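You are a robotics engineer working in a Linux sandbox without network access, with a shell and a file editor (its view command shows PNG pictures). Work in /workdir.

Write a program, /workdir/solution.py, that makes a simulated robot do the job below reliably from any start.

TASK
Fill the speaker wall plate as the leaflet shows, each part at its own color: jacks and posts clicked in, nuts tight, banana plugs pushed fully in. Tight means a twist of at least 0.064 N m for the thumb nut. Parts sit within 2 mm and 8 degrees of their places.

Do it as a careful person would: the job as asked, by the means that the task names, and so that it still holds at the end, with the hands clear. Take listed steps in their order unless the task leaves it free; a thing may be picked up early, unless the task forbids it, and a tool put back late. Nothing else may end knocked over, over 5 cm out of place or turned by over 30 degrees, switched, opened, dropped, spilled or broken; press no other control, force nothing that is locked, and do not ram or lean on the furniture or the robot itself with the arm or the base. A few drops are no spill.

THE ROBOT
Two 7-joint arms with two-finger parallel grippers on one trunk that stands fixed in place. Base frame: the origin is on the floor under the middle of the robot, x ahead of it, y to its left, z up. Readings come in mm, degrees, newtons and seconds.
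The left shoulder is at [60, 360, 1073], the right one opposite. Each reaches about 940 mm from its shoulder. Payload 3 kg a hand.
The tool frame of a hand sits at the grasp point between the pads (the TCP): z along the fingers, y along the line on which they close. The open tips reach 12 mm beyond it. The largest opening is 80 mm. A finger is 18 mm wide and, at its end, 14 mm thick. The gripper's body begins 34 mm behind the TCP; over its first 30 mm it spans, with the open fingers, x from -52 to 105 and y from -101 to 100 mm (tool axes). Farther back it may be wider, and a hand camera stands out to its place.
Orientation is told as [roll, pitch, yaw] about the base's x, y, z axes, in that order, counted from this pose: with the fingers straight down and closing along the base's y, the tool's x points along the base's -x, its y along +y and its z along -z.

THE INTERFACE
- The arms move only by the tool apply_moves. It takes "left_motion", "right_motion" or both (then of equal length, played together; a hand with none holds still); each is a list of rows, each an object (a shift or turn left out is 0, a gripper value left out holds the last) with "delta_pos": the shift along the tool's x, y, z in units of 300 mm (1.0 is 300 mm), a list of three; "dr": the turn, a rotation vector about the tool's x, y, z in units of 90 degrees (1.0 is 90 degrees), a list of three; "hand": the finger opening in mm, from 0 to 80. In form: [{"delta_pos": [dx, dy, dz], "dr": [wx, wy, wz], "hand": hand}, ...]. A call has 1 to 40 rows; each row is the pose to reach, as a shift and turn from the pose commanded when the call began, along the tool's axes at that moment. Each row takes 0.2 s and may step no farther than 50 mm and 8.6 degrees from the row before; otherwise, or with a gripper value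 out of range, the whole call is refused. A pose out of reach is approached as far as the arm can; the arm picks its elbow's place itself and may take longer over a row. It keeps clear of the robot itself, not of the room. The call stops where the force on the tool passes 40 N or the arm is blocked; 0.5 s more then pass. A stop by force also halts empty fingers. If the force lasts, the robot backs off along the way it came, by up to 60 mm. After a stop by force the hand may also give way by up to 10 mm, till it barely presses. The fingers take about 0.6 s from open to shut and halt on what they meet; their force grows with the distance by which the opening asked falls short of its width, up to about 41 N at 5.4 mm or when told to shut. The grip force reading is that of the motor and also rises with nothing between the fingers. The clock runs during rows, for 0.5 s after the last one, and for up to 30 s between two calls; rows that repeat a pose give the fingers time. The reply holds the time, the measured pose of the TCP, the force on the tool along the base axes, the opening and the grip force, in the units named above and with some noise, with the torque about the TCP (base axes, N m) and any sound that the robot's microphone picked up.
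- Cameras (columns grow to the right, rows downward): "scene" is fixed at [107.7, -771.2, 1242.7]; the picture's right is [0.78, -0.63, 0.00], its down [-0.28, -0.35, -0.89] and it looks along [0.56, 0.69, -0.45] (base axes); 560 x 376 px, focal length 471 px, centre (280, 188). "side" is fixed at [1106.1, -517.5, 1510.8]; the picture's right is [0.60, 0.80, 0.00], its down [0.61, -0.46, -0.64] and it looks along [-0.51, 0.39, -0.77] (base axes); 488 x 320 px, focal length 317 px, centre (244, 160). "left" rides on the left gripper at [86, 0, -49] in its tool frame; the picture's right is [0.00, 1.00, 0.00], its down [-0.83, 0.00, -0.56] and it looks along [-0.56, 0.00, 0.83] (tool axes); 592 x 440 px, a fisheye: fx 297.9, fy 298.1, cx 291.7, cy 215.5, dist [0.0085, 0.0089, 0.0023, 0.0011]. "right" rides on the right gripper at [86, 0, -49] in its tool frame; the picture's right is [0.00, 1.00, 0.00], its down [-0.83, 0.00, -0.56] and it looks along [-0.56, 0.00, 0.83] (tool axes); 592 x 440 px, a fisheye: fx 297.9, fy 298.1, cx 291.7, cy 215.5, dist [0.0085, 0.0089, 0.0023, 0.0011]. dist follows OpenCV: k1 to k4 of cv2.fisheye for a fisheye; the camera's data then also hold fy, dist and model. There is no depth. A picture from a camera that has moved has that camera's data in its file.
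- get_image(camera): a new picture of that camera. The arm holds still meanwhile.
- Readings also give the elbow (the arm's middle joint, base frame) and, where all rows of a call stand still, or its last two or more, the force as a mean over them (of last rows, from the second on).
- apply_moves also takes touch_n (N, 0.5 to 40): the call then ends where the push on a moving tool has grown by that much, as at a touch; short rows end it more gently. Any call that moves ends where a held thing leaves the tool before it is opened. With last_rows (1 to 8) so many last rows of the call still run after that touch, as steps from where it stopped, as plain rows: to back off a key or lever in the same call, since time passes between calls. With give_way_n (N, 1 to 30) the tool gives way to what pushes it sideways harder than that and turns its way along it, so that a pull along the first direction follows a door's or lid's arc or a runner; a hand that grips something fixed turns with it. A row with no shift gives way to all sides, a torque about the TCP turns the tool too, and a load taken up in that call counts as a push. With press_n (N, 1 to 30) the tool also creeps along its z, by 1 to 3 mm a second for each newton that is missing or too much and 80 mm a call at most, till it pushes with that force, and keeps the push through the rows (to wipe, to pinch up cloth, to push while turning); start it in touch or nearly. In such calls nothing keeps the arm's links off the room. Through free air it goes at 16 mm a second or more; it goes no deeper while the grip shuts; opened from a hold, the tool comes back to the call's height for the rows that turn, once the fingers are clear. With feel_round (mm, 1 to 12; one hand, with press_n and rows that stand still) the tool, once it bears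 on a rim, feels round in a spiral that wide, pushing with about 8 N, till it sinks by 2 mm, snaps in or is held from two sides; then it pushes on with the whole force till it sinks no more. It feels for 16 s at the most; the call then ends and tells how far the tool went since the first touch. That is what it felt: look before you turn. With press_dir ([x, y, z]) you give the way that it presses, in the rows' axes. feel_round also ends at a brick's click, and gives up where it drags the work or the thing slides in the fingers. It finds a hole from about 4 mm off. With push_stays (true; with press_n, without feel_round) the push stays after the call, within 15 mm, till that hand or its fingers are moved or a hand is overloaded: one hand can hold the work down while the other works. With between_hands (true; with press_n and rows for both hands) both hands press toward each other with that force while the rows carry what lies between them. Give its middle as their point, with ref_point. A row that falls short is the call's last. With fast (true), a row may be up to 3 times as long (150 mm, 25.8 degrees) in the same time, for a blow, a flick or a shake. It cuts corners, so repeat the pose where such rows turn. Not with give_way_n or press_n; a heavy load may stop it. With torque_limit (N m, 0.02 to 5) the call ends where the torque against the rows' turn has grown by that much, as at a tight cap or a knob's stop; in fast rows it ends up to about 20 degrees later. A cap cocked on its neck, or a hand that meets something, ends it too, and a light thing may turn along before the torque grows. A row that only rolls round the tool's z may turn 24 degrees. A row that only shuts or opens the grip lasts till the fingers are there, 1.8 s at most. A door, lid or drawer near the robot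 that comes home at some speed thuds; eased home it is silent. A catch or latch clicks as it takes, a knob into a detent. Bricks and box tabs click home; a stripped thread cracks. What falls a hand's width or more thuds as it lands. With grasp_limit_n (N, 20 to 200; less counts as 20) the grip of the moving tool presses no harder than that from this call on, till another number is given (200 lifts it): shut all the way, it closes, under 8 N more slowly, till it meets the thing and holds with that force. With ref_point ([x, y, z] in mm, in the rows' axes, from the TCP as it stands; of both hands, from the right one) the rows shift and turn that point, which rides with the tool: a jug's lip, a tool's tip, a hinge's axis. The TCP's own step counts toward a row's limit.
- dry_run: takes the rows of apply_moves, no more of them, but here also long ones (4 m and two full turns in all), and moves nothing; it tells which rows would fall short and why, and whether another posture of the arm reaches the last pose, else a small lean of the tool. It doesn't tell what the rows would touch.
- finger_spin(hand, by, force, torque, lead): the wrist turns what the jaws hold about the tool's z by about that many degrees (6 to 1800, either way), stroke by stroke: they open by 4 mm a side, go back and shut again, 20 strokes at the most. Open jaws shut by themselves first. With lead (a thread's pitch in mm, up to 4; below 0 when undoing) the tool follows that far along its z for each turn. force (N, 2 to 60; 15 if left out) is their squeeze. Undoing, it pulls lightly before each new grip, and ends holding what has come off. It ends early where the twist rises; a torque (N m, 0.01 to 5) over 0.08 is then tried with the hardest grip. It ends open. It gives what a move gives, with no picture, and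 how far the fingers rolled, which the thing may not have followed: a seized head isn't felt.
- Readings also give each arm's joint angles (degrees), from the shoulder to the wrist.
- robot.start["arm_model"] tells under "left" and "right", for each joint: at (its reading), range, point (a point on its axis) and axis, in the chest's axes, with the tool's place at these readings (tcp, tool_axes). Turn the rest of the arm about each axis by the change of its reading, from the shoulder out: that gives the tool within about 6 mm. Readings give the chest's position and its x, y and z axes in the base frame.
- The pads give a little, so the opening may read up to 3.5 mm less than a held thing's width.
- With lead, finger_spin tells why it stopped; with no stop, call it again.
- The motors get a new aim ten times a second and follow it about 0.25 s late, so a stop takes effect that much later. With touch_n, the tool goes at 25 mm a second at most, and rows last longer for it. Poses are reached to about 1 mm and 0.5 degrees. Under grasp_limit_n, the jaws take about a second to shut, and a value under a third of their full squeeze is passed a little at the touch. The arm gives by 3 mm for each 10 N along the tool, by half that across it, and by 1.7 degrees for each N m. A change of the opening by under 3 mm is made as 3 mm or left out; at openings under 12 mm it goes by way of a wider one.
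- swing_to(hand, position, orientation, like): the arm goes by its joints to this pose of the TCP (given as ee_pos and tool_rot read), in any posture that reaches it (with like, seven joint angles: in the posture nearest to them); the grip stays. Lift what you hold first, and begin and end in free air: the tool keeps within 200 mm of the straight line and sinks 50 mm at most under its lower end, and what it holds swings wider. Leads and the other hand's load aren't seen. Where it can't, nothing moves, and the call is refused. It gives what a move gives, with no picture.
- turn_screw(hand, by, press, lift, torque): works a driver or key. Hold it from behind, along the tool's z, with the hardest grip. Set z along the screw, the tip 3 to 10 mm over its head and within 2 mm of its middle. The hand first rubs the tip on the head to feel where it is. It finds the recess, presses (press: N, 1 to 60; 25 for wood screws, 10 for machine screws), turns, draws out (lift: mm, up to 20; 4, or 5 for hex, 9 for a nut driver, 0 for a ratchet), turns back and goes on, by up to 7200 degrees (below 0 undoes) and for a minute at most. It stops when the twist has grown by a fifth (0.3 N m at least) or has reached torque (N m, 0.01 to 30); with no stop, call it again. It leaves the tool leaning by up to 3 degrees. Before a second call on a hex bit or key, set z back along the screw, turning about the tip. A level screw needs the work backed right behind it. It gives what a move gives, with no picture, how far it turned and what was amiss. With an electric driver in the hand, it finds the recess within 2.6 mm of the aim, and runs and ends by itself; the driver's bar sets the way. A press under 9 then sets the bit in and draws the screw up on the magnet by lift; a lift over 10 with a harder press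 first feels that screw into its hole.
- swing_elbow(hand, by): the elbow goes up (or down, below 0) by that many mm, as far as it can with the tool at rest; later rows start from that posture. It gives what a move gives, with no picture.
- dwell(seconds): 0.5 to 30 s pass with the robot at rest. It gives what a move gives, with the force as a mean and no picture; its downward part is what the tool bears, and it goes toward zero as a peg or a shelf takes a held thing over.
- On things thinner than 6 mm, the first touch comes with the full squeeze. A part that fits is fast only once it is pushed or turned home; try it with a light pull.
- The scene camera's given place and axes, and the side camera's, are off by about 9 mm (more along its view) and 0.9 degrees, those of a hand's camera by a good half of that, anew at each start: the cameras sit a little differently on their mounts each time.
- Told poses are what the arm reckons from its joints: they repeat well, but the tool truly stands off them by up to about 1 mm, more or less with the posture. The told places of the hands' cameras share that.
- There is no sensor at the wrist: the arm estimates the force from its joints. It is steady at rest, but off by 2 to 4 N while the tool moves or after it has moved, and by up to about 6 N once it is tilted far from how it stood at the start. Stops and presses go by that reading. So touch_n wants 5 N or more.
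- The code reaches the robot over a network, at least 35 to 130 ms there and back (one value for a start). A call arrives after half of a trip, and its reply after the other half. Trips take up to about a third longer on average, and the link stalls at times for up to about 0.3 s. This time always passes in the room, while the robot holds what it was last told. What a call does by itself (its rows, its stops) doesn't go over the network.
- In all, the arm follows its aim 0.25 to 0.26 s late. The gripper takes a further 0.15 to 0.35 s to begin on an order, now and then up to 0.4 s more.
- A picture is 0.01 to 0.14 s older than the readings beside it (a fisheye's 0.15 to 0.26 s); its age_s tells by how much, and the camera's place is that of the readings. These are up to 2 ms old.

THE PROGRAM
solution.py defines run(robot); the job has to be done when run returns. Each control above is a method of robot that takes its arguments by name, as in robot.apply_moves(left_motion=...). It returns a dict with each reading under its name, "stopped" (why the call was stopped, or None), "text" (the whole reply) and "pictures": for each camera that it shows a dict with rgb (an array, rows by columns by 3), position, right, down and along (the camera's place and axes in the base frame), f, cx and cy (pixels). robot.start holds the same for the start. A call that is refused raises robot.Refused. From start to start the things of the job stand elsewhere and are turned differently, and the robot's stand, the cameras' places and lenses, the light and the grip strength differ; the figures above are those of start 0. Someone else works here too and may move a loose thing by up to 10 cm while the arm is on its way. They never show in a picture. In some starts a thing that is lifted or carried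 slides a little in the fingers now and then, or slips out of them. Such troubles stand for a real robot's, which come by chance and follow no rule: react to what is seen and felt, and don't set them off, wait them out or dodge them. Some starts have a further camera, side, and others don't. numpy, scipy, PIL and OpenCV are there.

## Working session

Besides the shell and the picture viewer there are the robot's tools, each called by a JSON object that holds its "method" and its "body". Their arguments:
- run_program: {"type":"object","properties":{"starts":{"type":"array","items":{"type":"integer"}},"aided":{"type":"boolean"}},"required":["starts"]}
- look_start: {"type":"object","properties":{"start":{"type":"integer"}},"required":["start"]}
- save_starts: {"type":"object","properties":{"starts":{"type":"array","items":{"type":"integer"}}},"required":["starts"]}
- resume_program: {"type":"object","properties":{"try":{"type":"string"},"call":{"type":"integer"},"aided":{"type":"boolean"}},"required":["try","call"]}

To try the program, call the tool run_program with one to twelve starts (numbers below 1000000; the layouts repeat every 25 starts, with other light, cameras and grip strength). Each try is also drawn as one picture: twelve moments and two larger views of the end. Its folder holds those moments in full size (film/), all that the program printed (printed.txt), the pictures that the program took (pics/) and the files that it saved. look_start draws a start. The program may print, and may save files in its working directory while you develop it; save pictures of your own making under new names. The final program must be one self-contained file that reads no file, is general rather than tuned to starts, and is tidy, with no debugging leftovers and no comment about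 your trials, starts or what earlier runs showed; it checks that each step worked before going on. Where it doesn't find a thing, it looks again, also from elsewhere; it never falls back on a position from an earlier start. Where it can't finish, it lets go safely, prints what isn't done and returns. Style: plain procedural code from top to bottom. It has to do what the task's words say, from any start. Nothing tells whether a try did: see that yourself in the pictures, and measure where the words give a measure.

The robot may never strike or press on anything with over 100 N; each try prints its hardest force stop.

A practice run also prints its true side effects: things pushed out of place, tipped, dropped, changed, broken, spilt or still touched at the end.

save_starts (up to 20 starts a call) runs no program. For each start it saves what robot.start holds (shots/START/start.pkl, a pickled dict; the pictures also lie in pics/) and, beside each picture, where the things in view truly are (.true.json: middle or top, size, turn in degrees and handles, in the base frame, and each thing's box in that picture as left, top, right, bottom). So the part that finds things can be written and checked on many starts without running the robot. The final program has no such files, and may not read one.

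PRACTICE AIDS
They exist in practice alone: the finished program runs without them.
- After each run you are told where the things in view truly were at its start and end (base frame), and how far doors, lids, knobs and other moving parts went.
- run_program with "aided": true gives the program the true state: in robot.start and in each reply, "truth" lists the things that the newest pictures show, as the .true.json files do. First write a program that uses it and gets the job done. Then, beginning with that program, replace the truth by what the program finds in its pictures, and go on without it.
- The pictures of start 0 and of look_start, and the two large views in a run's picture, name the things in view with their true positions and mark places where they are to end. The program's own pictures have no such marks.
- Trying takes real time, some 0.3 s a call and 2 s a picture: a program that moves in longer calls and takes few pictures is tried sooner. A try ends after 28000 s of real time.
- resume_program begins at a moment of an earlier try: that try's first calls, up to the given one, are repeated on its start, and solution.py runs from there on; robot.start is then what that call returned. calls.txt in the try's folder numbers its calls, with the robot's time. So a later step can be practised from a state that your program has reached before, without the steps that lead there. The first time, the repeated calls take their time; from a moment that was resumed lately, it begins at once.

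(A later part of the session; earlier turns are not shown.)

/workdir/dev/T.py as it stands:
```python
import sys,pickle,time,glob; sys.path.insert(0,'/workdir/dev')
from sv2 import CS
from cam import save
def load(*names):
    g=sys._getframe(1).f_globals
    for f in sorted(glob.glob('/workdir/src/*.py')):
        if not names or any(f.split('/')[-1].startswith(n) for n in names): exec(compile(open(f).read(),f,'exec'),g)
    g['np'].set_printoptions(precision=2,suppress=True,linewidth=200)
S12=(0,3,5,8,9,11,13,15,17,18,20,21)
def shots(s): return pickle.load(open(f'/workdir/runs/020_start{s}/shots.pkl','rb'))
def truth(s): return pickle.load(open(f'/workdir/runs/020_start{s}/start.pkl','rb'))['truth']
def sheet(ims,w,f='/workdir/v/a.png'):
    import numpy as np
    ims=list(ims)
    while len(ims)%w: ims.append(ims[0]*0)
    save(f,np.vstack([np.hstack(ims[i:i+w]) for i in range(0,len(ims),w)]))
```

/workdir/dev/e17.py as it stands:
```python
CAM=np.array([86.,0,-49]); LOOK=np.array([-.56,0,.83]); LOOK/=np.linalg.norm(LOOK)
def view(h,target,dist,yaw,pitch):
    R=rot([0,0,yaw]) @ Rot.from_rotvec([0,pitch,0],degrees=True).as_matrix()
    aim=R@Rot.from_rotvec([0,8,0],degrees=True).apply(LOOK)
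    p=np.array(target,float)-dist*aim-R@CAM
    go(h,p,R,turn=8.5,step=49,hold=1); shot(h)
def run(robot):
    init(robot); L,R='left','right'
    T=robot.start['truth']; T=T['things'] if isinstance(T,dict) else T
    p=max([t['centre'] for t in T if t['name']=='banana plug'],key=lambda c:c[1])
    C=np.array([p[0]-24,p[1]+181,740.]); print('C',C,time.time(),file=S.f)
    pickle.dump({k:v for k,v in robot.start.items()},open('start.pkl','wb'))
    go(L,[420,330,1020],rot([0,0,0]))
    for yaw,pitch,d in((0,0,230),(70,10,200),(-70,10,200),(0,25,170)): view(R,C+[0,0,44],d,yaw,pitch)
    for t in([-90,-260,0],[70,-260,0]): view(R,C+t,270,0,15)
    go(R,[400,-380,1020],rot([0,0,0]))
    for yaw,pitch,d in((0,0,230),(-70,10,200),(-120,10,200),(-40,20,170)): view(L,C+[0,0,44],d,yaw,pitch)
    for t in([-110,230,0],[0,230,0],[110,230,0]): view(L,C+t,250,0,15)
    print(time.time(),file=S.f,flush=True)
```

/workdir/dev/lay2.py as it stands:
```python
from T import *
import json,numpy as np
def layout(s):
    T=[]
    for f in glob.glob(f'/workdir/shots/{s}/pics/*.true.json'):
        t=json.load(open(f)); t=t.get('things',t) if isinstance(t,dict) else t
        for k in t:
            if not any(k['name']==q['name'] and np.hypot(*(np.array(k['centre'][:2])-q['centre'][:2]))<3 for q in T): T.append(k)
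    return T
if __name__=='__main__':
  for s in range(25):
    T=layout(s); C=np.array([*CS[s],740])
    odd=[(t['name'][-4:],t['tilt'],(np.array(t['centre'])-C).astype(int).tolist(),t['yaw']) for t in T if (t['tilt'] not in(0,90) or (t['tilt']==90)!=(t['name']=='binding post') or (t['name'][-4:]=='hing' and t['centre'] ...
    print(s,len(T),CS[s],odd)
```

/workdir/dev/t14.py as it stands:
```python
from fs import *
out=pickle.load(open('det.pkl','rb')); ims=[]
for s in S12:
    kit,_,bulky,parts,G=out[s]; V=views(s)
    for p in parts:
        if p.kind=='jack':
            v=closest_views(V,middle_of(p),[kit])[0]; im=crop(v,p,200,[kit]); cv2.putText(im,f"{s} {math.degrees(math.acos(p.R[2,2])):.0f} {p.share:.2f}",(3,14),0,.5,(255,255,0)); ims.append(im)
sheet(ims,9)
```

```bash
cd /workdir/dev; cat e27.py; cat e26.py | head -70; cat fitk.py | head -60
```

```text
def rec(h,tag):
    S.data.append((tag,h,S.cmd[h],{k:v for k,v in S.r.items() if k.startswith(h)})); pickle.dump(S.data,open('data.pkl','wb'))
def probe(h,p,R,z0):
    go(h,[p[0],p[1],z0+70],R,hand=0); go(h,[p[0],p[1],z0+4],step=15,hold=2); rec(h,'free')
    rad=np.array(p[:2])-[60,360 if h=='left' else -360]; rad/=np.linalg.norm(rad)
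    for d,k,t in ((1,.25,0),(4,.25,0),(7,.25,0),(10,.25,0),(10,.45,0),(10,.05,0),(10,.25,2),(10,.25,-2),(10,.25,0),(4,.25,0)):
        go(h,np.r_[p[:2]-rad*k*d+t*np.array([-rad[1],rad[0]]),z0-d],step=3,hold=3); rec(h,'press')
    go(h,[p[0],p[1],z0+4],step=3,hold=2); rec(h,'free'); rel(h,[0,0,70])
def run(robot):
    init(robot); L,R='left','right'; D=rot([0,0,0]); S.data=[]
    T=robot.start['truth']; T=T['things'] if isinstance(T,dict) else T
    p=max([t['centre'] for t in T if t['name']=='banana plug'],key=lambda c:c[1])
    C=np.array([p[0]-24,p[1]+181,740.]); print('C',C,file=S.f)
    pickle.dump(robot.start['arm_model'],open('arm.pkl','wb'))
    purple=C[0]==586
    h,o=(L,R) if purple else (R,L)
    park={L:[420,400,1020],R:[420,-400,1020]}
    go(o,park[o],D)
    J=C+[62.3,277.5 if purple else 230,0]; H=C+[0 if purple else -33,0,44.5]
    go(h,J+[0,0,90],D,hand=34,hold=1); shot(h); go(h,J+[0,0,35],step=15,hold=1); grip(h,0,grasp_limit_n=20); grip(h,0,grasp_limit_n=200); shot(h)
    rel(h,[0,0,25],step=10); rel(h,[0,0,55]); go(h,H+[0,0,42],hold=1); shot(h)
    go(h,H+[0,0,5],step=2,touch_n=6,tag='touch'); shot(h)
    if pose(h)[0][2]>810:
        sync(h); rel(h,[0,0,0],hold=2,press_n=6,feel_round=3,tag='feel'); S.cmd[h]=pose(h)[0],D
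        go(h,np.r_[S.cmd[h][0][:2],785],step=2,touch_n=6,tag='touch')
    sync(h); p=S.cmd[h][0]
    for d in (1,3,5,7,9,11,13,15):
        go(h,p+[-.22*d,0,-d],step=1,hold=2)
        if 'heard' in S.r['text']: break
    go(h,pose(h)[0],step=3,hold=1); rel(h,[0,0,3],hold=2,tag='pull'); rel(h,[0,0,-3],hold=1); shot(h)
    grip(h,34); rel(h,[0,0,40]); grip(h,0); rel(h,[0,0,-40],step=2,touch_n=6,tag='top'); sync(h); rel(h,[0,0,40],hand=60,hold=3); shot(h)
    probe(h,C+[0,30,0],D,796.8); probe(h,C+[-86,227,0],D,761.7)
    go(h,park[h],D)
    probe(o,C+[0,-30,0],rot([0,0,0]),796.8)
CAM=np.array([86.,0,-49]); LOOK=np.array([-.56,0,.83]); LOOK/=np.linalg.norm(LOOK)
def run(robot):
    resume(robot)
    L,R='left','right'; D=rot([0,0,0])
    H=np.array([710.0,-242.2,784.5])
    S.cmd[R]=np.array([710,-242.2,879.5]),D
    go(R,[H[0],H[1],852],step=3,hold=1)
    for z in (848,845,843,841,839,837,835,833,831):
        go(R,[H[0]-.28*max(0,848.5-z),H[1],z],hold=2,step=1)
    truth(R,H)
    for z in (840,848,850,851,852):
        go(R,[H[0]-.28*max(0,848.5-z),H[1],z],hold=2,step=2)
    go(R,[H[0],H[1],848.5]); grip(R,60); 
    go(R,[H[0]-20,H[1],900]);go(R,[H[0]-50,H[1],850],rot([0,0,0])@Rot.from_rotvec([0,-35,0],degrees=True).as_matrix(),hold=2)
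    truth(R,H)
import pickle,numpy as np
from scipy.spatial.transform import Rotation as Rot
from scipy.optimize import least_squares
np.set_printoptions(precision=2,suppress=True,linewidth=200)
DOWN=np.diag([-1.,1.,-1.])
def rot(rpy): return Rot.from_euler('xyz',rpy,degrees=True).as_matrix()@DOWN
def fk(m,q):
    R=np.eye(3);t=np.zeros(3);A=[];P=[]
    for i,a in enumerate(q):
        ax=R@m['axis'][i];p=R@m['point'][i]+t;A.append(ax);P.append(p)
        r=Rot.from_rotvec(ax*(a-m['at'][i]),degrees=True).as_matrix();R=r@R;t=r@(t-p)+p
    tcp=R@m['tcp']+t
    return tcp,np.vstack([np.cross(A,tcp-np.array(P)).T/1000,np.array(A).T])
am=pickle.load(open('runs/031_start9/arm.pkl','rb'))
S=[]
for s in (17,20,13,9):
    am=pickle.load(open(f'runs/031_start{s}/arm.pkl','rb'));D=pickle.load(open(f'runs/031_start{s}/data.pkl','rb'))
    for k in range(0,len(D),12):
        g=D[k:k+12]; h=g[0][1]; o=[]
        for tag,h,(p,R),r in g:
            tcp,J=fk(am[h],r[h+'_joint angles'])
            d=np.r_[np.array(r[h+'_ee_pos'])-p,Rot.from_matrix(rot(r[h+'_tool_rot'])@R.T).as_rotvec(degrees=True)]
            o.append((d,np.r_[r[h+'_contact_force'],r[h+'_torque']],J,p))
        S.append((s,h,o))
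        print(s,h,p,tcp+[0,0,1073]-r[h+'_ee_pos'],'d',o[4][0]-o[0][0],'W',o[4][1]-o[0][1])
pickle.dump(S,open('dev/kdata.pkl','wb'))
for d,W,J,p in S[0][2]+S[7][2]:print(d,W)
```

```bash
cd /workdir; head -48 runs/031_start17/log.txt | cut -c1-190; grep -h fine runs/0*/log.txt | head -12 | cut -c1-150
```

```text
C [586. -90. 740.]
1 go r [ 419.2 -399.7 1019.7] err [-0.8  0.3 -0.3] [ 0.1 -0.2 -0.1] F [0.2, -1.4, -1.4] Tz -0.11 o 80.0 0.0 t 1.7 rt 1 
2 go l [648.5 187.7 830.2] err [0.2 0.2 0.2] [ 0.   0.1 -0.1] F [0.0, -0.4, 2.3] Tz -0.11 o 33.8 0.0 t 3.7 rt 3 
4 go l [648.  187.3 775.1] err [-0.3 -0.2  0.1] [ 0.   0.1 -0.1] F [-0.9, 0.1, 1.5] Tz 0.05 o 33.8 0.1 t 5.3 rt 6 
5 grip l [648.  187.2 775.3] err [-0.3 -0.3  0.3] [-0.1  0.  -0.1] F [-1.0, 0.2, 1.5] Tz 0.05 o 18.0 16.3 t 7.3 rt 10 
6 grip l [648.  187.2 775.3] err [-0.3 -0.3  0.3] [-0.1  0.  -0.1] F [-0.9, 0.1, 1.5] Tz 0.05 o 17.8 28.3 t 8.5 rt 11 
8 go l [648.  187.3 800.3] err [-0.3 -0.2  0.3] [ 0.   0.1 -0.1] F [0.0, -1.1, 0.5] Tz 0.04 o 17.8 27.7 t 9.8 rt 15 
9 go l [647.9 188.  855.7] err [-0.4  0.5  0.7] [ 0.   0.1 -0.1] F [1.4, -0.3, 1.6] Tz 0.14 o 17.8 28.2 t 10.7 rt 16 
10 go l [585.7 -89.8 826.4] err [-0.3  0.2 -0.1] [-0.1  0.1 -0.2] F [-0.4, 0.2, 1.4] Tz 0.04 o 17.8 27.7 t 13.0 rt 21 
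12 touch l [585.9 -90.  820.4] err [-0.1  0.  30.9] [-0.1  0.1 -0.1] F [-0.1, 0.5, 1.7] Tz 0.09 o 17.8 28.2 t 15.0 rt 26 ["stopped in row 6 (left hand): the force on the tool changed by as m
14 feel l [583.5 -91.2 813.5] err [-2.4 -1.2 -6.9] [-0.1  0.1  0. ] F [-1.1, -0.1, 3.5] Tz 0.14 o 17.8 28.1 t 19.2 rt 35 ['the left tool went since the first touch: [-2.5, -0.9, -6.9]', 'sto
15 touch l [583.7 -91.2 812.2] err [ 0.2  0.  27.2] [-0.2  0.1 -0.1] F [0.6, -0.2, -2.3] Tz 0.18 o 17.8 27.7 t 20.4 rt 37 ["stopped in row 3 (left hand): the force on the tool changed by as 
16 go l [583.7 -91.2 812.3] err [0.2 0.  1.1] [ 0.1 -0.  -0. ] F [-0.2, 0.8, 0.6] Tz 0.18 o 17.8 27.8 t 21.8 rt 39 
17 go l [583.6 -91.2 811.6] err [0.6 0.  2.4] [ 0.1 -0.  -0. ] F [-0.8, 1.2, 3.4] Tz 0.19 o 17.8 27.9 t 23.3 rt 41 
18 go l [583.5 -91.2 809.8] err [0.9 0.  2.6] [ 0.1 -0.1 -0. ] F [0.5, 2.2, 3.7] Tz 0.18 o 17.8 28.1 t 24.9 rt 43 
19 go l [583.3 -91.2 808.4] err [1.1 0.  3.2] [-0.  -0.2 -0. ] F [1.4, 0.7, 4.6] Tz 0.15 o 17.8 27.8 t 26.4 rt 45 
20 go l [583.4 -91.2 807.9] err [1.7 0.  4.7] [-0.1 -0.2 -0. ] F [0.7, 1.3, 7.1] Tz 0.17 o 17.8 28.0 t 28.0 rt 48 
21 go l [583.3 -91.3 807.4] err [ 2.  -0.1  6.2] [-0.  -0.3 -0. ] F [1.5, 3.0, 9.8] Tz 0.2 o 17.8 28.7 t 29.6 rt 50 
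22 go l [583.5 -91.2 806.6] err [2.7 0.  7.4] [-0.  -0.4 -0. ] F [0.1, 4.0, 13.0] Tz 0.2 o 17.8 27.9 t 31.1 rt 52 
23 go l [583.5 -91.2 806.2] err [3.1 0.  9. ] [-0.  -0.4 -0. ] F [-0.7, 4.7, 14.8] Tz 0.2 o 17.8 28.1 t 32.7 rt 56 
24 go l [583.7 -91.2 806.3] err [0.2 0.  0.1] [0. 0. 0.] F [0.4, 1.0, -0.7] Tz 0.19 o 17.8 27.9 t 34.2 rt 58 
25 pull l [583.5 -91.2 808.9] err [ 0.   0.  -0.3] [ 0.1 -0.  -0. ] F [-0.4, 0.9, -2.3] Tz 0.16 o 17.8 28.5 t 35.4 rt 60 
26 go l [583.5 -91.2 808.8] err [0.  0.  2.6] [ 0.1 -0.  -0. ] F [-2.3, 2.4, 3.5] Tz 0.17 o 17.8 27.8 t 36.4 rt 61 
28 grip l [583.8 -91.3 806.8] err [ 0.3 -0.1  0.6] [ 0.1 -0.  -0. ] F [-0.6, 0.4, 1.3] Tz 0.24 o 33.8 0.2 t 37.6 rt 65 
29 go l [583.4 -91.7 847.2] err [-0.1 -0.5  1. ] [ 0.1 -0.  -0. ] F [-0.7, 1.2, 1.0] Tz -0.09 o 33.8 0.0 t 38.4 rt 66 
30 grip l [583.6 -91.9 847.3] err [ 0.1 -0.7  1.1] [0. 0. 0.] F [-0.6, 1.0, 1.6] Tz -0.03 o 0.0 22.1 t 39.5 rt 67 
31 top l [584.5 -91.9 821. ] err [ 1.  -0.7 14.8] [ 0.1 -0.  -0. ] F [0.6, 0.4, 3.1] Tz 0.06 o 0.0 21.9 t 43.5 rt 72 ["stopped in row 17 (left hand): the force on the tool changed by as much
32 go l [584.  -91.  860.5] err [-0.5  0.9 -0.5] [-0.2 -0.2 -0.1] F [-0.3, 0.6, 1.8] Tz 0.13 o 60.2 0.1 t 44.8 rt 74 
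34 go l [585.2 -58.9 866.9] err [-0.8  1.1  0.1] [ 0.   0.1 -0.2] F [0.6, -0.2, 1.3] Tz 0.22 o 0.0 21.9 t 46.4 rt 78 
35 go l [585.3 -59.1 800.9] err [-0.7  0.9  0.1] [ 0.   0.1 -0.2] F [-0.1, 1.4, 2.4] Tz 0.17 o 0.0 21.5 t 48.3 rt 80 
36 go l [585.5 -59.1 798.5] err [-0.3  0.7  2.7] [-0.1  0.  -0.2] F [-2.0, 3.0, 7.7] Tz 0.2 o 0.0 21.9 t 49.9 rt 82 
37 go l [585.5 -59.1 798.5] err [0.3 0.3 5.7] [-0.2 -0.1 -0.2] F [-1.6, 4.1, 13.8] Tz 0.18 o 0.0 21.6 t 51.5 rt 85 
38 go l [585.5 -59.1 798.5] err [ 0.9 -0.2  8.7] [-0.2 -0.2 -0.2] F [-1.6, 3.5, 18.8] Tz 0.2 o 0.0 21.6 t 53.0 rt 87 
39 go l [585.5 -59.1 798.5] err [ 1.5 -0.7 11.7] [-0.2 -0.2 -0.2] F [-3.9, 5.4, 24.8] Tz 0.2 o 0.0 21.6 t 54.6 rt 88 
40 go l [585.4 -59.1 798.6] err [ 2.9 -1.9 11.8] [-0.3 -0.3 -0.2] F [2.0, 1.2, 22.3] Tz 0.19 o 0.0 22.0 t 55.9 rt 90 
41 go l [585.5 -59.1 798.5] err [-0.1  0.6 11.7] [-0.2 -0.2 -0.2] F [-6.0, 7.9, 25.7] Tz 0.18 o 0.0 22.2 t 57.5 rt 93 
42 go l [585.5 -59.1 798.5] err [ 0.2 -2.2 11.7] [-0.2 -0.2 -0.2] F [-5.5, 2.1, 24.4] Tz 0.24 o 0.0 21.8 t 58.9 rt 94 
43 go l [585.5 -59.1 798.5] err [ 2.7  0.9 11.7] [-0.2 -0.2 -0.2] F [-0.2, 6.6, 24.0] Tz 0.16 o 0.0 21.9 t 60.4 rt 96 
44 go l [585.5 -59.1 798.5] err [ 1.5 -0.7 11.7] [-0.2 -0.2 -0.2] F [-3.8, 5.6, 24.7] Tz 0.19 o 0.0 22.1 t 61.8 rt 98 
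45 go l [585.5 -59.1 798.5] err [0.3 0.3 5.7] [-0.2 -0.1 -0.2] F [-1.4, 4.1, 13.7] Tz 0.17 o 0.0 21.8 t 63.6 rt 101 
46 go l [585.4 -58.9 800.6] err [-0.6  1.1 -0.2] [ 0.   0.1 -0.2] F [0.4, 1.1, 2.4] Tz 0.1 o 0.0 22.3 t 65.1 rt 103 
47 go l [584.7 -58.8 870.4] err [-1.3  1.2 -0.4] [ 0.   0.1 -0.2] F [0.3, 0.8, 1.2] Tz -0.03 o 0.0 22.9 t 66.1 rt 104 
48 go l [499.4 137.9 831.2] err [-0.6  0.9 -0.5] [-0.2 -0.1 -0.2] F [0.1, 0.0, 2.6] Tz 0.09 o 0.0 21.8 t 67.6 rt 106 
49 go l [499.1 137.6 765.7] err [-0.9  0.6  0. ] [ 0.   0.  -0.2] F [-1.4, -0.2, 0.1] Tz -0.03 o 0.0 21.7 t 69.6 rt 109 
50 go l [499.2 137.7 763.3] err [-0.6  0.6  2.6] [-0.1 -0.1 -0.2] F [-3.3, 1.2, 5.0] Tz 0.0 o 0.0 21.7 t 71.1 rt 111 
51 go l [499.1 137.7 763.3] err [-0.   0.2  5.6] [-0.1 -0.2 -0.2] F [-3.3, 2.1, 13.9] Tz -0.03 o 0.0 22.3 t 72.7 rt 113 
52 go l [499.1 137.7 763.3] err [ 0.7 -0.1  8.6] [-0.1 -0.2 -0.2] F [-4.1, 1.4, 20.5] Tz -0.02 o 0.0 22.2 t 74.3 rt 116 
53 go l [499.1 137.7 763.3] err [ 1.3 -0.4 11.6] [-0.1 -0.2 -0.2] F [-5.7, 2.4, 25.6] Tz 0.0 o 0.0 22.4 t 75.8 rt 118 
4  fine r [327.4 -96.  759.7] err [0.4 0.  0.2] [0.  0.1 0. ] F [-1.2, -0.1, 0.2] Tz 0.09 o 33.8 0.0 t 6.5 rt 8 
5  fine r [327.4 -96.1 759.8] err [ 0.4 -0.1  0.3] [0.  0.1 0. ] F [-0.9, 0.3, 0.0] Tz 0.1 o 33.8 0.0 t 7.4 rt 9 
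6  fine r [326.  -95.4 760. ] err [-1.   0.6  0.5] [-0.2 -0.4 -0. ] F [-1.0, 0.6, 0.3] Tz 0.09 o 33.8 0.0 t 8.2 rt 11 
16  fine l [398.6  46.1 778.3] err [ 0.4  0.9 -0.2] [ 0.  -0.1 -0. ] F [1.4, -0.3, -0.3] Tz 0.04 o 12.0 0.1 t 22.1 rt 35 
17  fine l [397.8  44.4 778.4] err [-0.4 -0.8 -0.1] [ 0.  -0.1 -0. ] F [0.9, 1.3, 0.3] Tz 0.07 o 12.0 0.0 t 22.9 rt 37 
18  fine l [398.2  45.7 778.5] err [-0.   0.5  0. ] [ 0.  -0.1 -0. ] F [1.7, -0.4, -0.4] Tz 0.13 o 12.0 0.1 t 23.8 rt 38 
25  fine r [379.5 -61.9 932.8] err [-0.5 -0.2 -0.4] [ 0.2  0.  -0. ] F [-0.6, -0.2, 1.3] Tz 0.08 o 23.9 0.0 t 36.4 rt 53 
26  fine r [380.9 -61.2 933.1] err [ 0.9  0.5 -0.1] [-0.3  0.2  0. ] F [-0.7, 0.1, 0.5] Tz -0.08 o 23.9 0.0 t 37.2 rt 54 
27  fine r [380.  -62.6 933.6] err [ 0.  -0.9  0.4] [0.2 0.  0.1] F [-0.3, 0.3, 0.1] Tz -0.02 o 23.9 0.0 t 38.1 rt 55 
41  fine r [ 510.  -141.9  839.3] err [ 0.   0.1 -0.2] [ 0.1  0.2 -0.1] F [-2.2, 0.0, 0.3] Tz 0.25 o 0.0 25.7 t 52.1 rt 83 
51  fine r [ 451.7 -371.2  775.2] err [ 0.7 -0.2  0.2] [ 0.1  0.2 -0.1] F [-0.6, 0.6, 0.2] Tz 0.19 o 30.0 0.0 t 66.9 rt 107 
52  fine r [ 451.8 -371.1  775.3] err [ 0.8 -0.1  0.3] [ 0.1  0.1 -0.1] F [-0.7, 0.9, 0.3] Tz 0.2 o 30.0 0.0 t 67.8 rt 108 
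```

```bash
cd /workdir; grep -l "shots" dev/e*.py | head; grep -n "def run" -A32 dev/e17.py | head -50; cat dev/t6.py; cat runs/030_start22/log.txt | cut -c1-170 | head -30
```

```text
dev/e6.py
dev/e7.py
7:def run(robot):
8-    init(robot); L,R='left','right'
9-    T=robot.start['truth']; T=T['things'] if isinstance(T,dict) else T
10-    p=max([t['centre'] for t in T if t['name']=='banana plug'],key=lambda c:c[1])
11-    C=np.array([p[0]-24,p[1]+181,740.]); print('C',C,time.time(),file=S.f)
12-    pickle.dump({k:v for k,v in robot.start.items()},open('start.pkl','wb'))
13-    go(L,[420,330,1020],rot([0,0,0]))
14-    for yaw,pitch,d in((0,0,230),(70,10,200),(-70,10,200),(0,25,170)): view(R,C+[0,0,44],d,yaw,pitch)
15-    for t in([-90,-260,0],[70,-260,0]): view(R,C+t,270,0,15)
16-    go(R,[400,-380,1020],rot([0,0,0]))
17-    for yaw,pitch,d in((0,0,230),(-70,10,200),(-120,10,200),(-40,20,170)): view(L,C+[0,0,44],d,yaw,pitch)
18-    for t in([-110,230,0],[0,230,0],[110,230,0]): view(L,C+t,250,0,15)
19-    print(time.time(),file=S.f,flush=True)
from T import *
load()
pats={y:plate_pattern(y,1.5) for y in range(-6,7,3)}
out={}
for s in S12:
    sh=shots(s); t=time.time(); si=[]; o=[]
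    for i in (0,1,2,3,6,7,8,9):
        v=view_of(sh[i]); v.tints=np.zeros((12,440,592),np.float32); v.tints[WHITE]=v.rgb.min(2)/160
        sc,c,y=match_plate(v,np.array([*CS[s],0.]),30,range(725,756,5),pats,1.5)
        m=fit_marks(v,body([],c,turn(y*Z))); o.append('%.2f/%.2f'%(sc,m.match))
        if m.match>.5: si.append((sh[i]['cam'],v,m))
    t1=time.time(); k,co=calibrate(si,740); out[s]=(k.p,k.R,co)
    print(s,' '.join(o),k.p-[*CS[s],740],'%.2f'%heading(k.R[:,0]),'%.1f %.1f'%(t1-t,time.time()-t1))
pickle.dump(out,open('cal.pkl','wb'))
1 go r [ 710.1 -242.5  851.5] err [ 0.1 -0.3 -0.5] [ 0.3  0.2 -0.1] F [0.5, 0.3, 0.1] Tz 0.0 o 11.8 38.5 t 407.4 rt 5 
2 go r [ 710.1 -242.9  848.3] err [ 0.2 -0.7  0.3] [ 0.3  0.2 -0.1] F [0.5, 0.7, 1.9] Tz 0.04 o 11.8 39.3 t 409.4 rt 9 
3 go r [ 709.9 -242.7  848.3] err [ 0.9 -0.5  3.3] [ 0.2  0.1 -0.1] F [0.2, -0.8, 9.3] Tz 0.01 o 11.8 39.0 t 411.1 rt 14 
4 go r [ 709.9 -242.8  848.3] err [ 1.4 -0.6  5.3] [ 0.3 -0.  -0.1] F [0.7, 0.5, 12.2] Tz 0.01 o 11.8 38.5 t 412.6 rt 17 
5 go r [ 709.8 -242.7  848.3] err [ 1.9 -0.5  7.3] [ 0.3 -0.2 -0.1] F [1.7, -0.2, 15.2] Tz -0.01 o 11.8 39.0 t 414.2 rt 20 
6 go r [ 709.9 -242.6  848.3] err [ 2.6 -0.4  9.3] [ 0.3 -0.2 -0.1] F [0.8, -0.5, 17.3] Tz 0.0 o 11.8 39.0 t 415.7 rt 23 
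7 go r [ 709.8 -242.7  848.3] err [ 3.  -0.5 11.3] [ 0.3 -0.4 -0.1] F [2.9, -0.1, 19.0] Tz 0.06 o 11.8 38.9 t 417.3 rt 27 
8 go r [ 709.9 -242.6  847.9] err [ 3.7 -0.4 12.9] [ 0.2 -0.6 -0.1] F [0.7, -0.7, 23.7] Tz 0.03 o 11.8 39.2 t 418.8 rt 30 
9 go r [ 709.6 -242.2  847. ] err [ 3.9  0.  14. ] [ 0.2 -0.7 -0.1] F [1.2, -1.8, 23.6] Tz 0.02 o 11.8 39.0 t 420.4 rt 34 
10 go r [ 709.3 -242.3  845.9] err [ 4.2 -0.1 14.9] [ 0.2 -0.8 -0.1] F [3.0, -2.0, 24.4] Tz -0.02 o 11.8 38.6 t 421.9 rt 38 
   T {'name': 'insulating bushing', 'centre': [710.0, -242.0, 786.0], 'yaw': 97.0, 'tilt': 0, 'foot_top_z': [778.0, 793.0]}
   T {'name': 'banana plug', 'centre': [710.0, -242.0, 826.0], 'yaw': -90.0, 'tilt': 0, 'foot_top_z': [800.0, 851.0]}
   T {'name': 'thumb nut', 'centre': [710.0, -242.0, 811.0], 'yaw': -119.0, 'tilt': 0, 'foot_top_z': [802.0, 819.0]}
   T {'name': 'binding post', 'centre': [710.0, -242.0, 794.0], 'yaw': -31.0, 'tilt': 0, 'foot_top_z': [771.0, 816.0]}
12 go r [ 709.5 -242.2  845.9] err [1.9 0.  5.9] [ 0.1 -0.4 -0.1] F [2.6, -1.8, 11.3] Tz -0.03 o 11.8 38.7 t 423.9 rt 43 
13 go r [ 709.4 -242.2  847.4] err [-0.5  0.  -0.6] [ 0.2  0.2 -0.1] F [0.8, 0.3, 0.4] Tz -0.03 o 11.8 39.2 t 425.9 rt 47 
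14 go r [ 709.5 -242.3  849.9] err [-0.5 -0.1 -0.1] [ 0.2  0.2 -0.1] F [0.7, 0.3, 1.0] Tz -0.06 o 11.8 39.3 t 427.2 rt 51 
15 go r [ 709.5 -242.   850.6] err [-0.5  0.2 -0.4] [ 0.2  0.2 -0.1] F [1.0, -0.2, 0.4] Tz -0.02 o 11.8 39.4 t 428.3 rt 53 
16 go r [ 709.4 -242.2  851.8] err [-0.6  0.  -0.2] [ 0.2  0.2 -0.1] F [0.5, 0.4, 0.7] Tz -0.01 o 11.8 38.7 t 429.5 rt 55 
17 go r [ 709.3 -242.2  848. ] err [-0.7  0.  -0.5] [ 0.2  0.2 -0.1] F [0.5, 0.3, -0.4] Tz 0.02 o 11.8 38.6 t 430.2 rt 57 
18 grip r [ 709.4 -242.1  848.1] err [-0.6  0.1 -0.4] [ 0.2  0.2 -0.1] F [0.5, 0.2, -0.3] Tz 0.01 o 60.3 0.1 t 431.6 rt 59 
19 go r [ 689.  -242.6  899.3] err [-1.  -0.4 -0.7] [ 0.2  0.1 -0.1] F [0.9, -0.3, 0.3] Tz -0.03 o 60.3 0.0 t 432.5 rt 60 
20 go r [ 659.4 -242.3  849.9] err [-0.6 -0.1 -0.1] [-0.   0.3  0.3] F [1.7, 1.6, 0.0] Tz -0.14 o 60.3 0.0 t 434.5 rt 62 
   T {'name': 'insulating bushing', 'centre': [710.0, -242.0, 786.0], 'yaw': 97.0, 'tilt': 0, 'foot_top_z': [778.0, 793.0]}
   T {'name': 'banana plug', 'centre': [710.0, -242.0, 826.0], 'yaw': -90.0, 'tilt': 0, 'foot_top_z': [800.0, 851.0]}
   T {'name': 'thumb nut', 'centre': [710.0, -242.0, 811.0], 'yaw': -119.0, 'tilt': 0, 'foot_top_z': [802.0, 819.0]}
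   T {'name': 'binding post', 'centre': [710.0, -242.0, 794.0], 'yaw': -31.0, 'tilt': 0, 'foot_top_z': [771.0, 816.0]}
```

```bash
cd /workdir; for s in 20 13 9; do sed -n 6,27p runs/031_start$s/log.txt | sed -e 's/stopped in row[^"]*//' -e 's/ rt [0-9]*//' | cut -c1-200; echo; done | grep -v "^[89] "; python3 - <<'E'
import pickle
r=pickle.load(open('/workdir/shots/0/start.pkl','rb'))
print(r['text'][:1500]); print([k for k in r]); print(r['arm_model']['right'])
E
```

```text
6 grip r [598.6  89.6 775.2] err [ 0.3 -0.4  0.2] [-0.1 -0.1 -0.1] F [0.3, -0.5, 0.6] Tz 0.16 o 17.8 29.3 t 9.7 
10 go r [ 503.1 -140.2  826.8] err [ 0.1 -0.2  0.3] [-0.1 -0.1 -0.1] F [1.4, 0.0, -0.1] Tz 0.09 o 17.8 28.7 t 13.7 
12 touch r [ 502.5 -140.   819.7] err [-0.5  0.  30.2] [-0.1 -0.1 -0.1] F [0.7, -0.1, 0.3] Tz 0.21 o 17.8 29.3 t 15.6 [""]
14 feel r [ 501.6 -140.2  807.4] err [ -0.9  -0.2 -12.3] [0. 0. 0.] F [0.8, 0.5, 1.3] Tz 0.09 o 17.8 29.0 t 19.4 ['the right tool went since the first touch: [-1.1, 0.0, -12.0]', '
15 touch r [ 501.6 -140.2  807.4] err [ 0.   0.  22.4] [-0.1 -0.1 -0.1] F [1.0, 0.1, 0.7] Tz 0.08 o 17.8 28.7 t 20.5 [""]
16 go r [ 501.6 -140.2  807.4] err [0.2 0.  1. ] [0. 0. 0.] F [0.3, -0.2, 3.0] Tz 0.08 o 17.8 28.6 t 21.8 
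17 go r [ 501.6 -140.1  807.3] err [0.7 0.1 2.9] [0. 0. 0.] F [-1.2, -1.0, 7.8] Tz 0.08 o 17.8 28.8 t 23.4 
18 go r [ 501.5 -140.1  806.6] err [1.  0.1 4.2] [-0.  -0.1  0. ] F [0.1, -2.3, 11.1] Tz -0.01 o 17.8 29.1 t 24.9 
19 go r [ 501.5 -140.1  806.1] err [1.4 0.1 5.7] [-0.  -0.1  0. ] F [-0.9, -2.7, 13.7] Tz 0.0 o 17.8 29.1 t 26.5 
20 go r [ 501.4 -140.1  802.8] err [1.8 0.1 4.4] [ 0.1 -0.3  0. ] F [3.9, -0.9, 9.9] Tz 0.0 o 17.8 28.1 t 28.0 ['heard: snap']
21 go r [ 501.6 -140.   802.8] err [0.2 0.1 0. ] [0. 0. 0.] F [2.0, -0.6, 1.3] Tz 0.02 o 17.8 29.1 t 29.2 
22 pull r [ 501.6 -140.1  802.8] err [ 0.2  0.  -3. ] [0. 0. 0.] F [4.4, 0.6, -6.6] Tz 0.03 o 17.8 29.1 t 30.3 
23 go r [ 501.6 -140.1  802.8] err [0.2 0.  0. ] [0. 0. 0.] F [1.7, -0.7, 0.7] Tz 0.03 o 17.8 28.7 t 31.3 
25 grip r [ 501.6 -140.1  802.8] err [0.2 0.  0. ] [0. 0. 0.] F [1.8, -0.7, 0.8] Tz 0.02 o 34.0 0.1 t 32.3 
26 go r [ 501.7 -139.8  842.7] err [ 0.3  0.3 -0.1] [0. 0. 0.] F [1.1, 0.0, -0.6] Tz 0.16 o 34.0 0.1 t 33.0 
27 grip r [ 501.6 -139.8  842.9] err [0.2 0.3 0.1] [ 0.1 -0.   0. ] F [1.0, 0.0, -0.3] Tz 0.15 o 0.0 22.1 t 34.2 
28 top r [ 501.5 -139.8  813.8] err [ 0.1  0.3 11. ] [0. 0. 0.] F [1.7, -0.4, 1.2] Tz 0.08 o 0.0 23.0 t 38.0 [""]
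29 go r [ 501.6 -140.5  853.3] err [ 0.1 -0.7 -0.5] [0.  0.1 0.1] F [1.8, -0.1, 0.8] Tz 0.21 o 60.2 0.0 t 39.4 
31 go r [ 535.9 -110.1  866.8] err [-0.1 -0.1  0. ] [-0.1  0.1  0. ] F [0.3, -2.3, -0.7] Tz 0.09 o 0.0 22.8 t 40.9 
32 go r [ 536.6 -110.3  800.6] err [ 0.6 -0.3 -0.2] [-0.1  0.1  0. ] F [1.1, -1.4, 1.3] Tz 0.06 o 0.0 22.8 t 42.8 

6 grip r [548.3 140.3 775.1] err [0.  0.3 0.1] [ 0.  -0.3  0. ] F [2.3, 0.3, 1.5] Tz 0.08 o 17.8 42.1 t 9.3 
10 go r [453.  -90.1 826.2] err [ 0.  -0.1 -0.3] [0. 0. 0.] F [1.3, 0.8, 0.9] Tz 0.05 o 17.8 42.2 t 13.5 
12 touch r [452.5 -89.5 819.8] err [-0.5  0.5 30.3] [0. 0. 0.] F [0.1, -0.6, 2.1] Tz 0.01 o 17.8 42.4 t 15.4 [""]
14 feel r [451.3 -89.4 807.7] err [ -1.2   0.1 -12.1] [ 0.1 -0.1  0. ] F [1.0, -0.3, 2.7] Tz 0.06 o 17.8 42.0 t 19.6 ['the right tool went since the first touch: [-1.1, 0.1, -11.9]', '
15 touch r [451.3 -89.4 807.6] err [ 0.   0.  22.6] [0.1 0.  0. ] F [0.6, -0.7, 2.6] Tz 0.06 o 17.8 42.0 t 20.8 [""]
16 go r [451.4 -89.4 807.6] err [0.3 0.  1. ] [-0.1  0.   0. ] F [0.0, -1.3, 5.0] Tz 0.04 o 17.8 41.8 t 22.1 
17 go r [451.3 -89.4 807.5] err [0.7 0.  2.9] [-0.  -0.2  0. ] F [1.1, -2.3, 9.5] Tz 0.04 o 17.8 41.7 t 23.7 
18 go r [451.3 -89.4 807.2] err [1.1 0.  4.6] [-0.  -0.2  0. ] F [0.9, -2.5, 12.3] Tz 0.05 o 17.8 41.4 t 25.3 
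19 go r [451.6 -89.5 806.2] err [ 1.8 -0.1  5.6] [-0.  -0.2  0. ] F [-0.2, -2.9, 15.7] Tz 0.03 o 17.8 41.9 t 26.9 
20 go r [451.5 -89.5 805.7] err [ 2.2 -0.1  7.1] [-0.  -0.4 -0.1] F [0.3, -3.5, 17.8] Tz 0.01 o 17.8 42.0 t 28.5 
21 go r [451.4 -89.4 802. ] err [2.5 0.  5.4] [-0.  -0.4 -0.1] F [3.2, -3.6, 13.9] Tz 0.04 o 17.8 42.1 t 30.1 ['heard: snap']
22 go r [451.6 -89.5 802. ] err [ 0.2 -0.1  0. ] [ 0.  -0.1  0. ] F [1.1, 0.0, 2.6] Tz 0.04 o 17.8 42.1 t 31.3 
23 pull r [451.6 -89.5 802.2] err [ 0.2 -0.1 -2.8] [ 0.  -0.1  0. ] F [2.5, 1.1, -6.2] Tz 0.05 o 17.8 42.2 t 32.5 
24 go r [451.6 -89.5 802.2] err [ 0.2 -0.1  0.2] [0. 0. 0.] F [0.5, -0.2, 1.6] Tz 0.05 o 17.8 42.7 t 33.5 
26 grip r [451.7 -89.5 802.2] err [ 0.3 -0.1  0.2] [0. 0. 0.] F [1.2, 0.1, 2.2] Tz 0.05 o 33.6 0.1 t 34.8 
27 go r [451.7 -89.6 841.7] err [ 0.3 -0.2 -0.3] [ 0.  -0.1  0. ] F [1.1, -0.6, -0.1] Tz 0.04 o 33.6 0.1 t 35.6 
28 grip r [451.2 -89.6 842.2] err [-0.2 -0.2  0.2] [ 0.  -0.1  0. ] F [3.1, 0.4, -1.5] Tz 0.03 o 0.0 32.1 t 37.0 
29 top r [451.8 -89.4 813.1] err [ 0.4  0.  11.1] [0. 0. 0.] F [1.5, -0.3, 1.3] Tz 0.06 o 0.0 32.4 t 40.8 [""]
30 go r [451.8 -89.5 853.3] err [ 0.  -0.1  0.2] [ 0.1 -0.2  0. ] F [1.1, -1.2, 1.9] Tz 0.05 o 60.5 0.1 t 42.2 
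32 go r [485.8 -60.1 866.9] err [-0.2 -0.1  0.1] [ 0.1 -0.1  0. ] F [1.6, -0.1, 1.1] Tz 0.09 o 0.0 22.8 t 43.8 

6 grip r [698.7  90.4 775.6] err [0.4 0.4 0.6] [ 0.2 -0.1 -0.2] F [-0.1, -0.6, 1.5] Tz 0.15 o 17.7 37.3 t 9.7 
10 go r [ 603.1 -139.6  826.7] err [0.1 0.4 0.2] [ 0.   0.  -0.2] F [-0.8, -0.2, 0.4] Tz 0.13 o 17.7 37.0 t 14.1 
12 touch r [ 603.3 -139.4  820.4] err [ 0.3  0.6 30.9] [ 0.   0.  -0.2] F [-0.8, 0.1, 0.8] Tz 0.11 o 17.7 37.0 t 16.0 [""]
14 feel r [ 600.9 -139.9  808.2] err [ -2.4  -0.5 -12.2] [ 0.1 -0.2  0. ] F [-1.3, 0.2, 0.9] Tz 0.12 o 17.7 37.2 t 20.9 ['the right tool went since the first touch: [-2.6, -0.6, -12.3]', '
15 touch r [ 600.9 -139.9  807.7] err [ 0.   0.  22.7] [ 0.1 -0.2 -0.1] F [-0.8, 0.4, 0.2] Tz 0.14 o 17.7 36.9 t 22.1 [""]
16 go r [ 600.9 -139.9  807.7] err [0.2 0.  1. ] [0. 0. 0.] F [-1.9, 0.2, 3.2] Tz 0.13 o 17.7 37.1 t 23.6 
17 go r [ 600.9 -139.9  807.7] err [0.7 0.  3. ] [0. 0. 0.] F [-3.7, -0.6, 7.6] Tz 0.11 o 17.7 36.6 t 25.2 
18 go r [ 600.9 -140.   807.6] err [ 1.1 -0.1  4.9] [ 0.1 -0.2  0. ] F [-2.1, 0.6, 8.7] Tz 0.1 o 17.7 36.7 t 26.8 
19 go r [ 600.9 -139.8  806.8] err [1.5 0.1 6.1] [-0.  -0.3 -0.1] F [-1.8, -0.8, 12.0] Tz 0.11 o 17.7 37.4 t 28.4 
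20 go r [ 601.  -139.9  806.2] err [2.1 0.  7.5] [-0.  -0.3 -0.1] F [-3.0, -1.5, 15.0] Tz 0.11 o 17.7 37.3 t 30.1 
21 go r [ 600.8 -140.2  802.3] err [ 2.3 -0.3  5.6] [ 0.1 -0.4  0. ] F [0.7, 0.1, 10.9] Tz 0.19 o 17.7 37.2 t 31.7 ['heard: snap']
22 go r [ 601.  -140.1  802.3] err [0.2 0.1 0. ] [0. 0. 0.] F [-0.5, 0.0, 1.2] Tz 0.2 o 17.7 37.2 t 33.1 
23 pull r [ 601.  -140.1  802.3] err [ 0.2  0.1 -3. ] [0. 0. 0.] F [1.9, 1.1, -5.6] Tz 0.21 o 17.7 36.5 t 34.3 
24 go r [ 601.  -140.1  802.3] err [0.2 0.1 0. ] [0. 0. 0.] F [-0.5, 0.1, -2.0] Tz 0.18 o 17.7 37.2 t 35.4 
26 grip r [ 601.2 -140.1  802.5] err [0.4 0.1 0.2] [ 0.1 -0.   0. ] F [-1.0, -0.1, 0.8] Tz 0.18 o 33.7 0.0 t 36.5 
27 go r [ 600.8 -140.3  842.1] err [ 0.  -0.1 -0.2] [ 0.1 -0.   0. ] F [-1.7, 0.5, -0.5] Tz 0.07 o 33.7 0.0 t 37.4 
28 grip r [ 601.5 -140.5  843. ] err [ 0.7 -0.3  0.7] [ 0.1 -0.   0. ] F [-2.1, 0.7, 0.0] Tz 0.16 o 0.0 28.9 t 38.6 
29 top r [ 601.4 -140.4  813.4] err [ 0.6 -0.2 11.1] [ 0.1 -0.   0. ] F [-1.0, 0.0, 0.7] Tz 0.05 o 0.0 28.4 t 42.7 [""]
30 go r [ 601.1 -140.5  853.2] err [-0.3 -0.1 -0.2] [-0.2  0.   0.1] F [-1.7, -0.9, 0.3] Tz 0.01 o 60.2 0.0 t 44.2 
32 go r [ 635.6 -110.2  866.6] err [-0.4 -0.2 -0.2] [-0.1  0.  -0.1] F [-1.6, 0.2, -0.4] Tz 0.23 o 0.0 28.9 t 45.8 

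clock: 0.0
left_ee_pos: [535.7, 164.3, 1007.6]
left_tool_rot: [0.0, 0.0, -0.1]
left_contact_force: [0.0, 0.0, 0.0]
left_torque: [0.0, 0.0, 0.0]
left_opening: 80.0
left_grasp_force: 0.1
left_joint angles: [17.0, -1.3, 5.3, 130.1, 0.2, 51.2, 22.2]
left_elbow: [130.0, 331.0, 1391.1]
right_ee_pos: [457.9, -291.4, 1100.3]
right_tool_rot: [0.0, 0.0, 0.0]
right_contact_force: [0.0, 0.0, 0.0]
right_torque: [0.0, 0.0, 0.0]
right_opening: 80.0
right_grasp_force: 0.0
right_joint angles: [4.6, -26.7, 4.7, 141.3, 2.3, 65.3, 7.8]
right_elbow: [-8.9, -359.0, 1391.8]
chest position: [-0.0, 0.1, 1073.1]
chest axes: [[1.0, -0.0002, 0.0], [0.0002, 1.0, 0.0], [0.0, 0.0, 1.0]]
['stopped', 'text', 'clock', 'left_ee_pos', 'left_tool_rot', 'left_contact_force', 'left_torque', 'left_opening', 'left_grasp_force', 'left_joint angles', 'left_elbow', 'right_ee_pos', 'right_tool_rot', 'right_contact_force', 'right_torque', 'right_opening', 'right_grasp_force', 'right_joint angles', 'right_elbow', 'chest position', 'chest axes', 'pictures', 'arm_model']
{'at': [4.55, -26.69, 4.74, 141.27, 2.34, 65.32, 7.8], 'range': [[-164.0, 164.0], [-99.0, 99.0], [-164.0, 164.0], [6.0, 174.0], [-164.0, 164.0], [-33.0, 179.0], [-209.0, 119.0]], 'point': [[60.0, -360.0, 0.0], [60.0, -360.0, 0.0], [-81.5, -371.3, 282.3], [-8.8, -358.6, 319.3], [370.6, -303.2, 234.1], [370.6, -303.2, 234.1], [457.8, -291.2, 127.2]], 'axis': [[0.0, 0.0, 1.0], [-0.0793, 0.9968, 0.0], [-0.4478, -0.0356, 0.8934], [-0.1527, 0.9876, -0.0371], [0.9005, 0.1235, -0.4169], [-0.1359, 0.9907, 0.0001], [0.0008, 0.0002, -1.0]], 'slides': [False, False, False, False, False, False, False], 'tcp': [457.9, -291.2, 27.2], 'tool_axes': [[-1.0, -0.0002, -0.0008], [-0.0002, 1.0, 0.0002], [0.0008, 0.0002, -1.0]]}
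```

```bash
cd /workdir/dev; time python3 t12.py 0,3,5,8,9,11,13,15,17,18,20,21 2>&1 | cut -c1-260; python3 t14.py; cp ../v/a.png ../v/jacks.png
```

```text
0 18 t 0.5 15.6 n 97 minshare 0.35 minmatch 0.42 false 0.28 err [-0.98 -0.38 -0.01] [0.55 0.51 0.54] ['plug[  24 -180   27] e[-1.7  -1.52 -0.42] tilt 2/0']
3 18 t 0.8 21.0 n 122 minshare 0.41 minmatch 0.35 false 0.41 err [ 0.65 -0.47  0.05] [0.44 0.53 0.68] ['bushing[ 64 328   7] e[0.02 0.59 2.23] tilt 56/0', 'bushing[-191  -32    7] e[ 1.62 -1.41  0.17] tilt 0/0', 'bushing[  36 -127    7] e[ 0.15 -0.64  0.96] ti
5 19 t 0.5 24.7 n 149 minshare 0.41 minmatch 0.41 false 0.24 err [ 0.73  0.27 -0.12] [0.39 0.44 0.39] []
8 19 t 0.6 21.7 n 125 minshare 0.47 minmatch 0.53 false 0.12 err [-0.16 -0.15 -0.27] [0.6  0.5  0.44] ['post[-74 139   9] e[ 0.12 -0.36 -2.42] tilt 90/90']
9 17 t 0.5 19.2 n 111 minshare 0.35 minmatch 0.36 false 0.41 err [ 0.01  0.23 -0.19] [0.39 0.5  0.44] ['bushing[-114  303    7] e[  53.98 -141.63    1.58] tilt 10/0', 'post[-122  354    9] e[146.62 -64.9   -0.56] tilt 88/90']
11 18 t 0.7 20.8 n 104 minshare 0.50 minmatch 0.27 false 0.24 err [-0.06 -0.35  0.2 ] [0.55 0.54 0.35] ['bushing[-137  299    7] e[ 0.86 -4.19  3.46] tilt 90/0', 'bushing[ 82 339   7] e[5.36 4.72 3.46] tilt 90/0']
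13 18 t 0.7 25.6 n 117 minshare 0.42 minmatch 0.27 false 0.30 err [-0.52  0.5   0.02] [0.67 0.45 0.49] []
15 18 t 0.7 26.3 n 148 minshare 0.32 minmatch 0.36 false 0.04 err [ 0.29  0.36 -0.14] [0.57 0.76 0.42] ['bushing[ 17 160   7] e[ 1.05  0.26 -1.95] tilt 4/0', 'bushing[-167  280    7] e[ -18.85 -121.33   -0.8 ] tilt 0/0']
17 16 t 0.6 19.2 n 110 minshare 0.41 minmatch 0.24 false 0.28 err [ 0.09 -0.16 -0.19] [0.71 0.75 0.42] ['plug[  23 -272   27] e[ 0.44 45.29 -0.43] tilt 3/0', 'bushing[168 288   7] e[-1.23 -1.63 -0.08] tilt 1/0', 'bushing[-183   13    7] e[1.78 1.14 0.23] tilt 
18 19 t 0.6 19.1 n 118 minshare 0.34 minmatch 0.39 false 0.41 err [-0.38 -0.62  0.13] [0.59 0.65 0.31] ['post[-43 346   9] e[-0.67 -1.78 -0.94] tilt 89/90']
20 19 t 0.5 24.2 n 124 minshare 0.37 minmatch 0.23 false 0.19 err [ 0.2   0.47 -0.16] [0.53 0.53 0.4 ] ['post[ 23 160   9] e[-0.31  2.22 -1.21] tilt 88/90']
21 19 t 0.7 21.4 n 131 minshare 0.42 minmatch 0.37 false 0.25 err [0.28 0.49 0.16] [0.59 0.36 0.49] ['bushing[-179   90    7] e[ 3.19 -0.5   3.55] tilt 90/0', 'post[  9 139   9] e[-0.82  0.9  -1.91] tilt 89/90']
real	4m50.242s
user	5m0.328s
sys	0m1.184s
```

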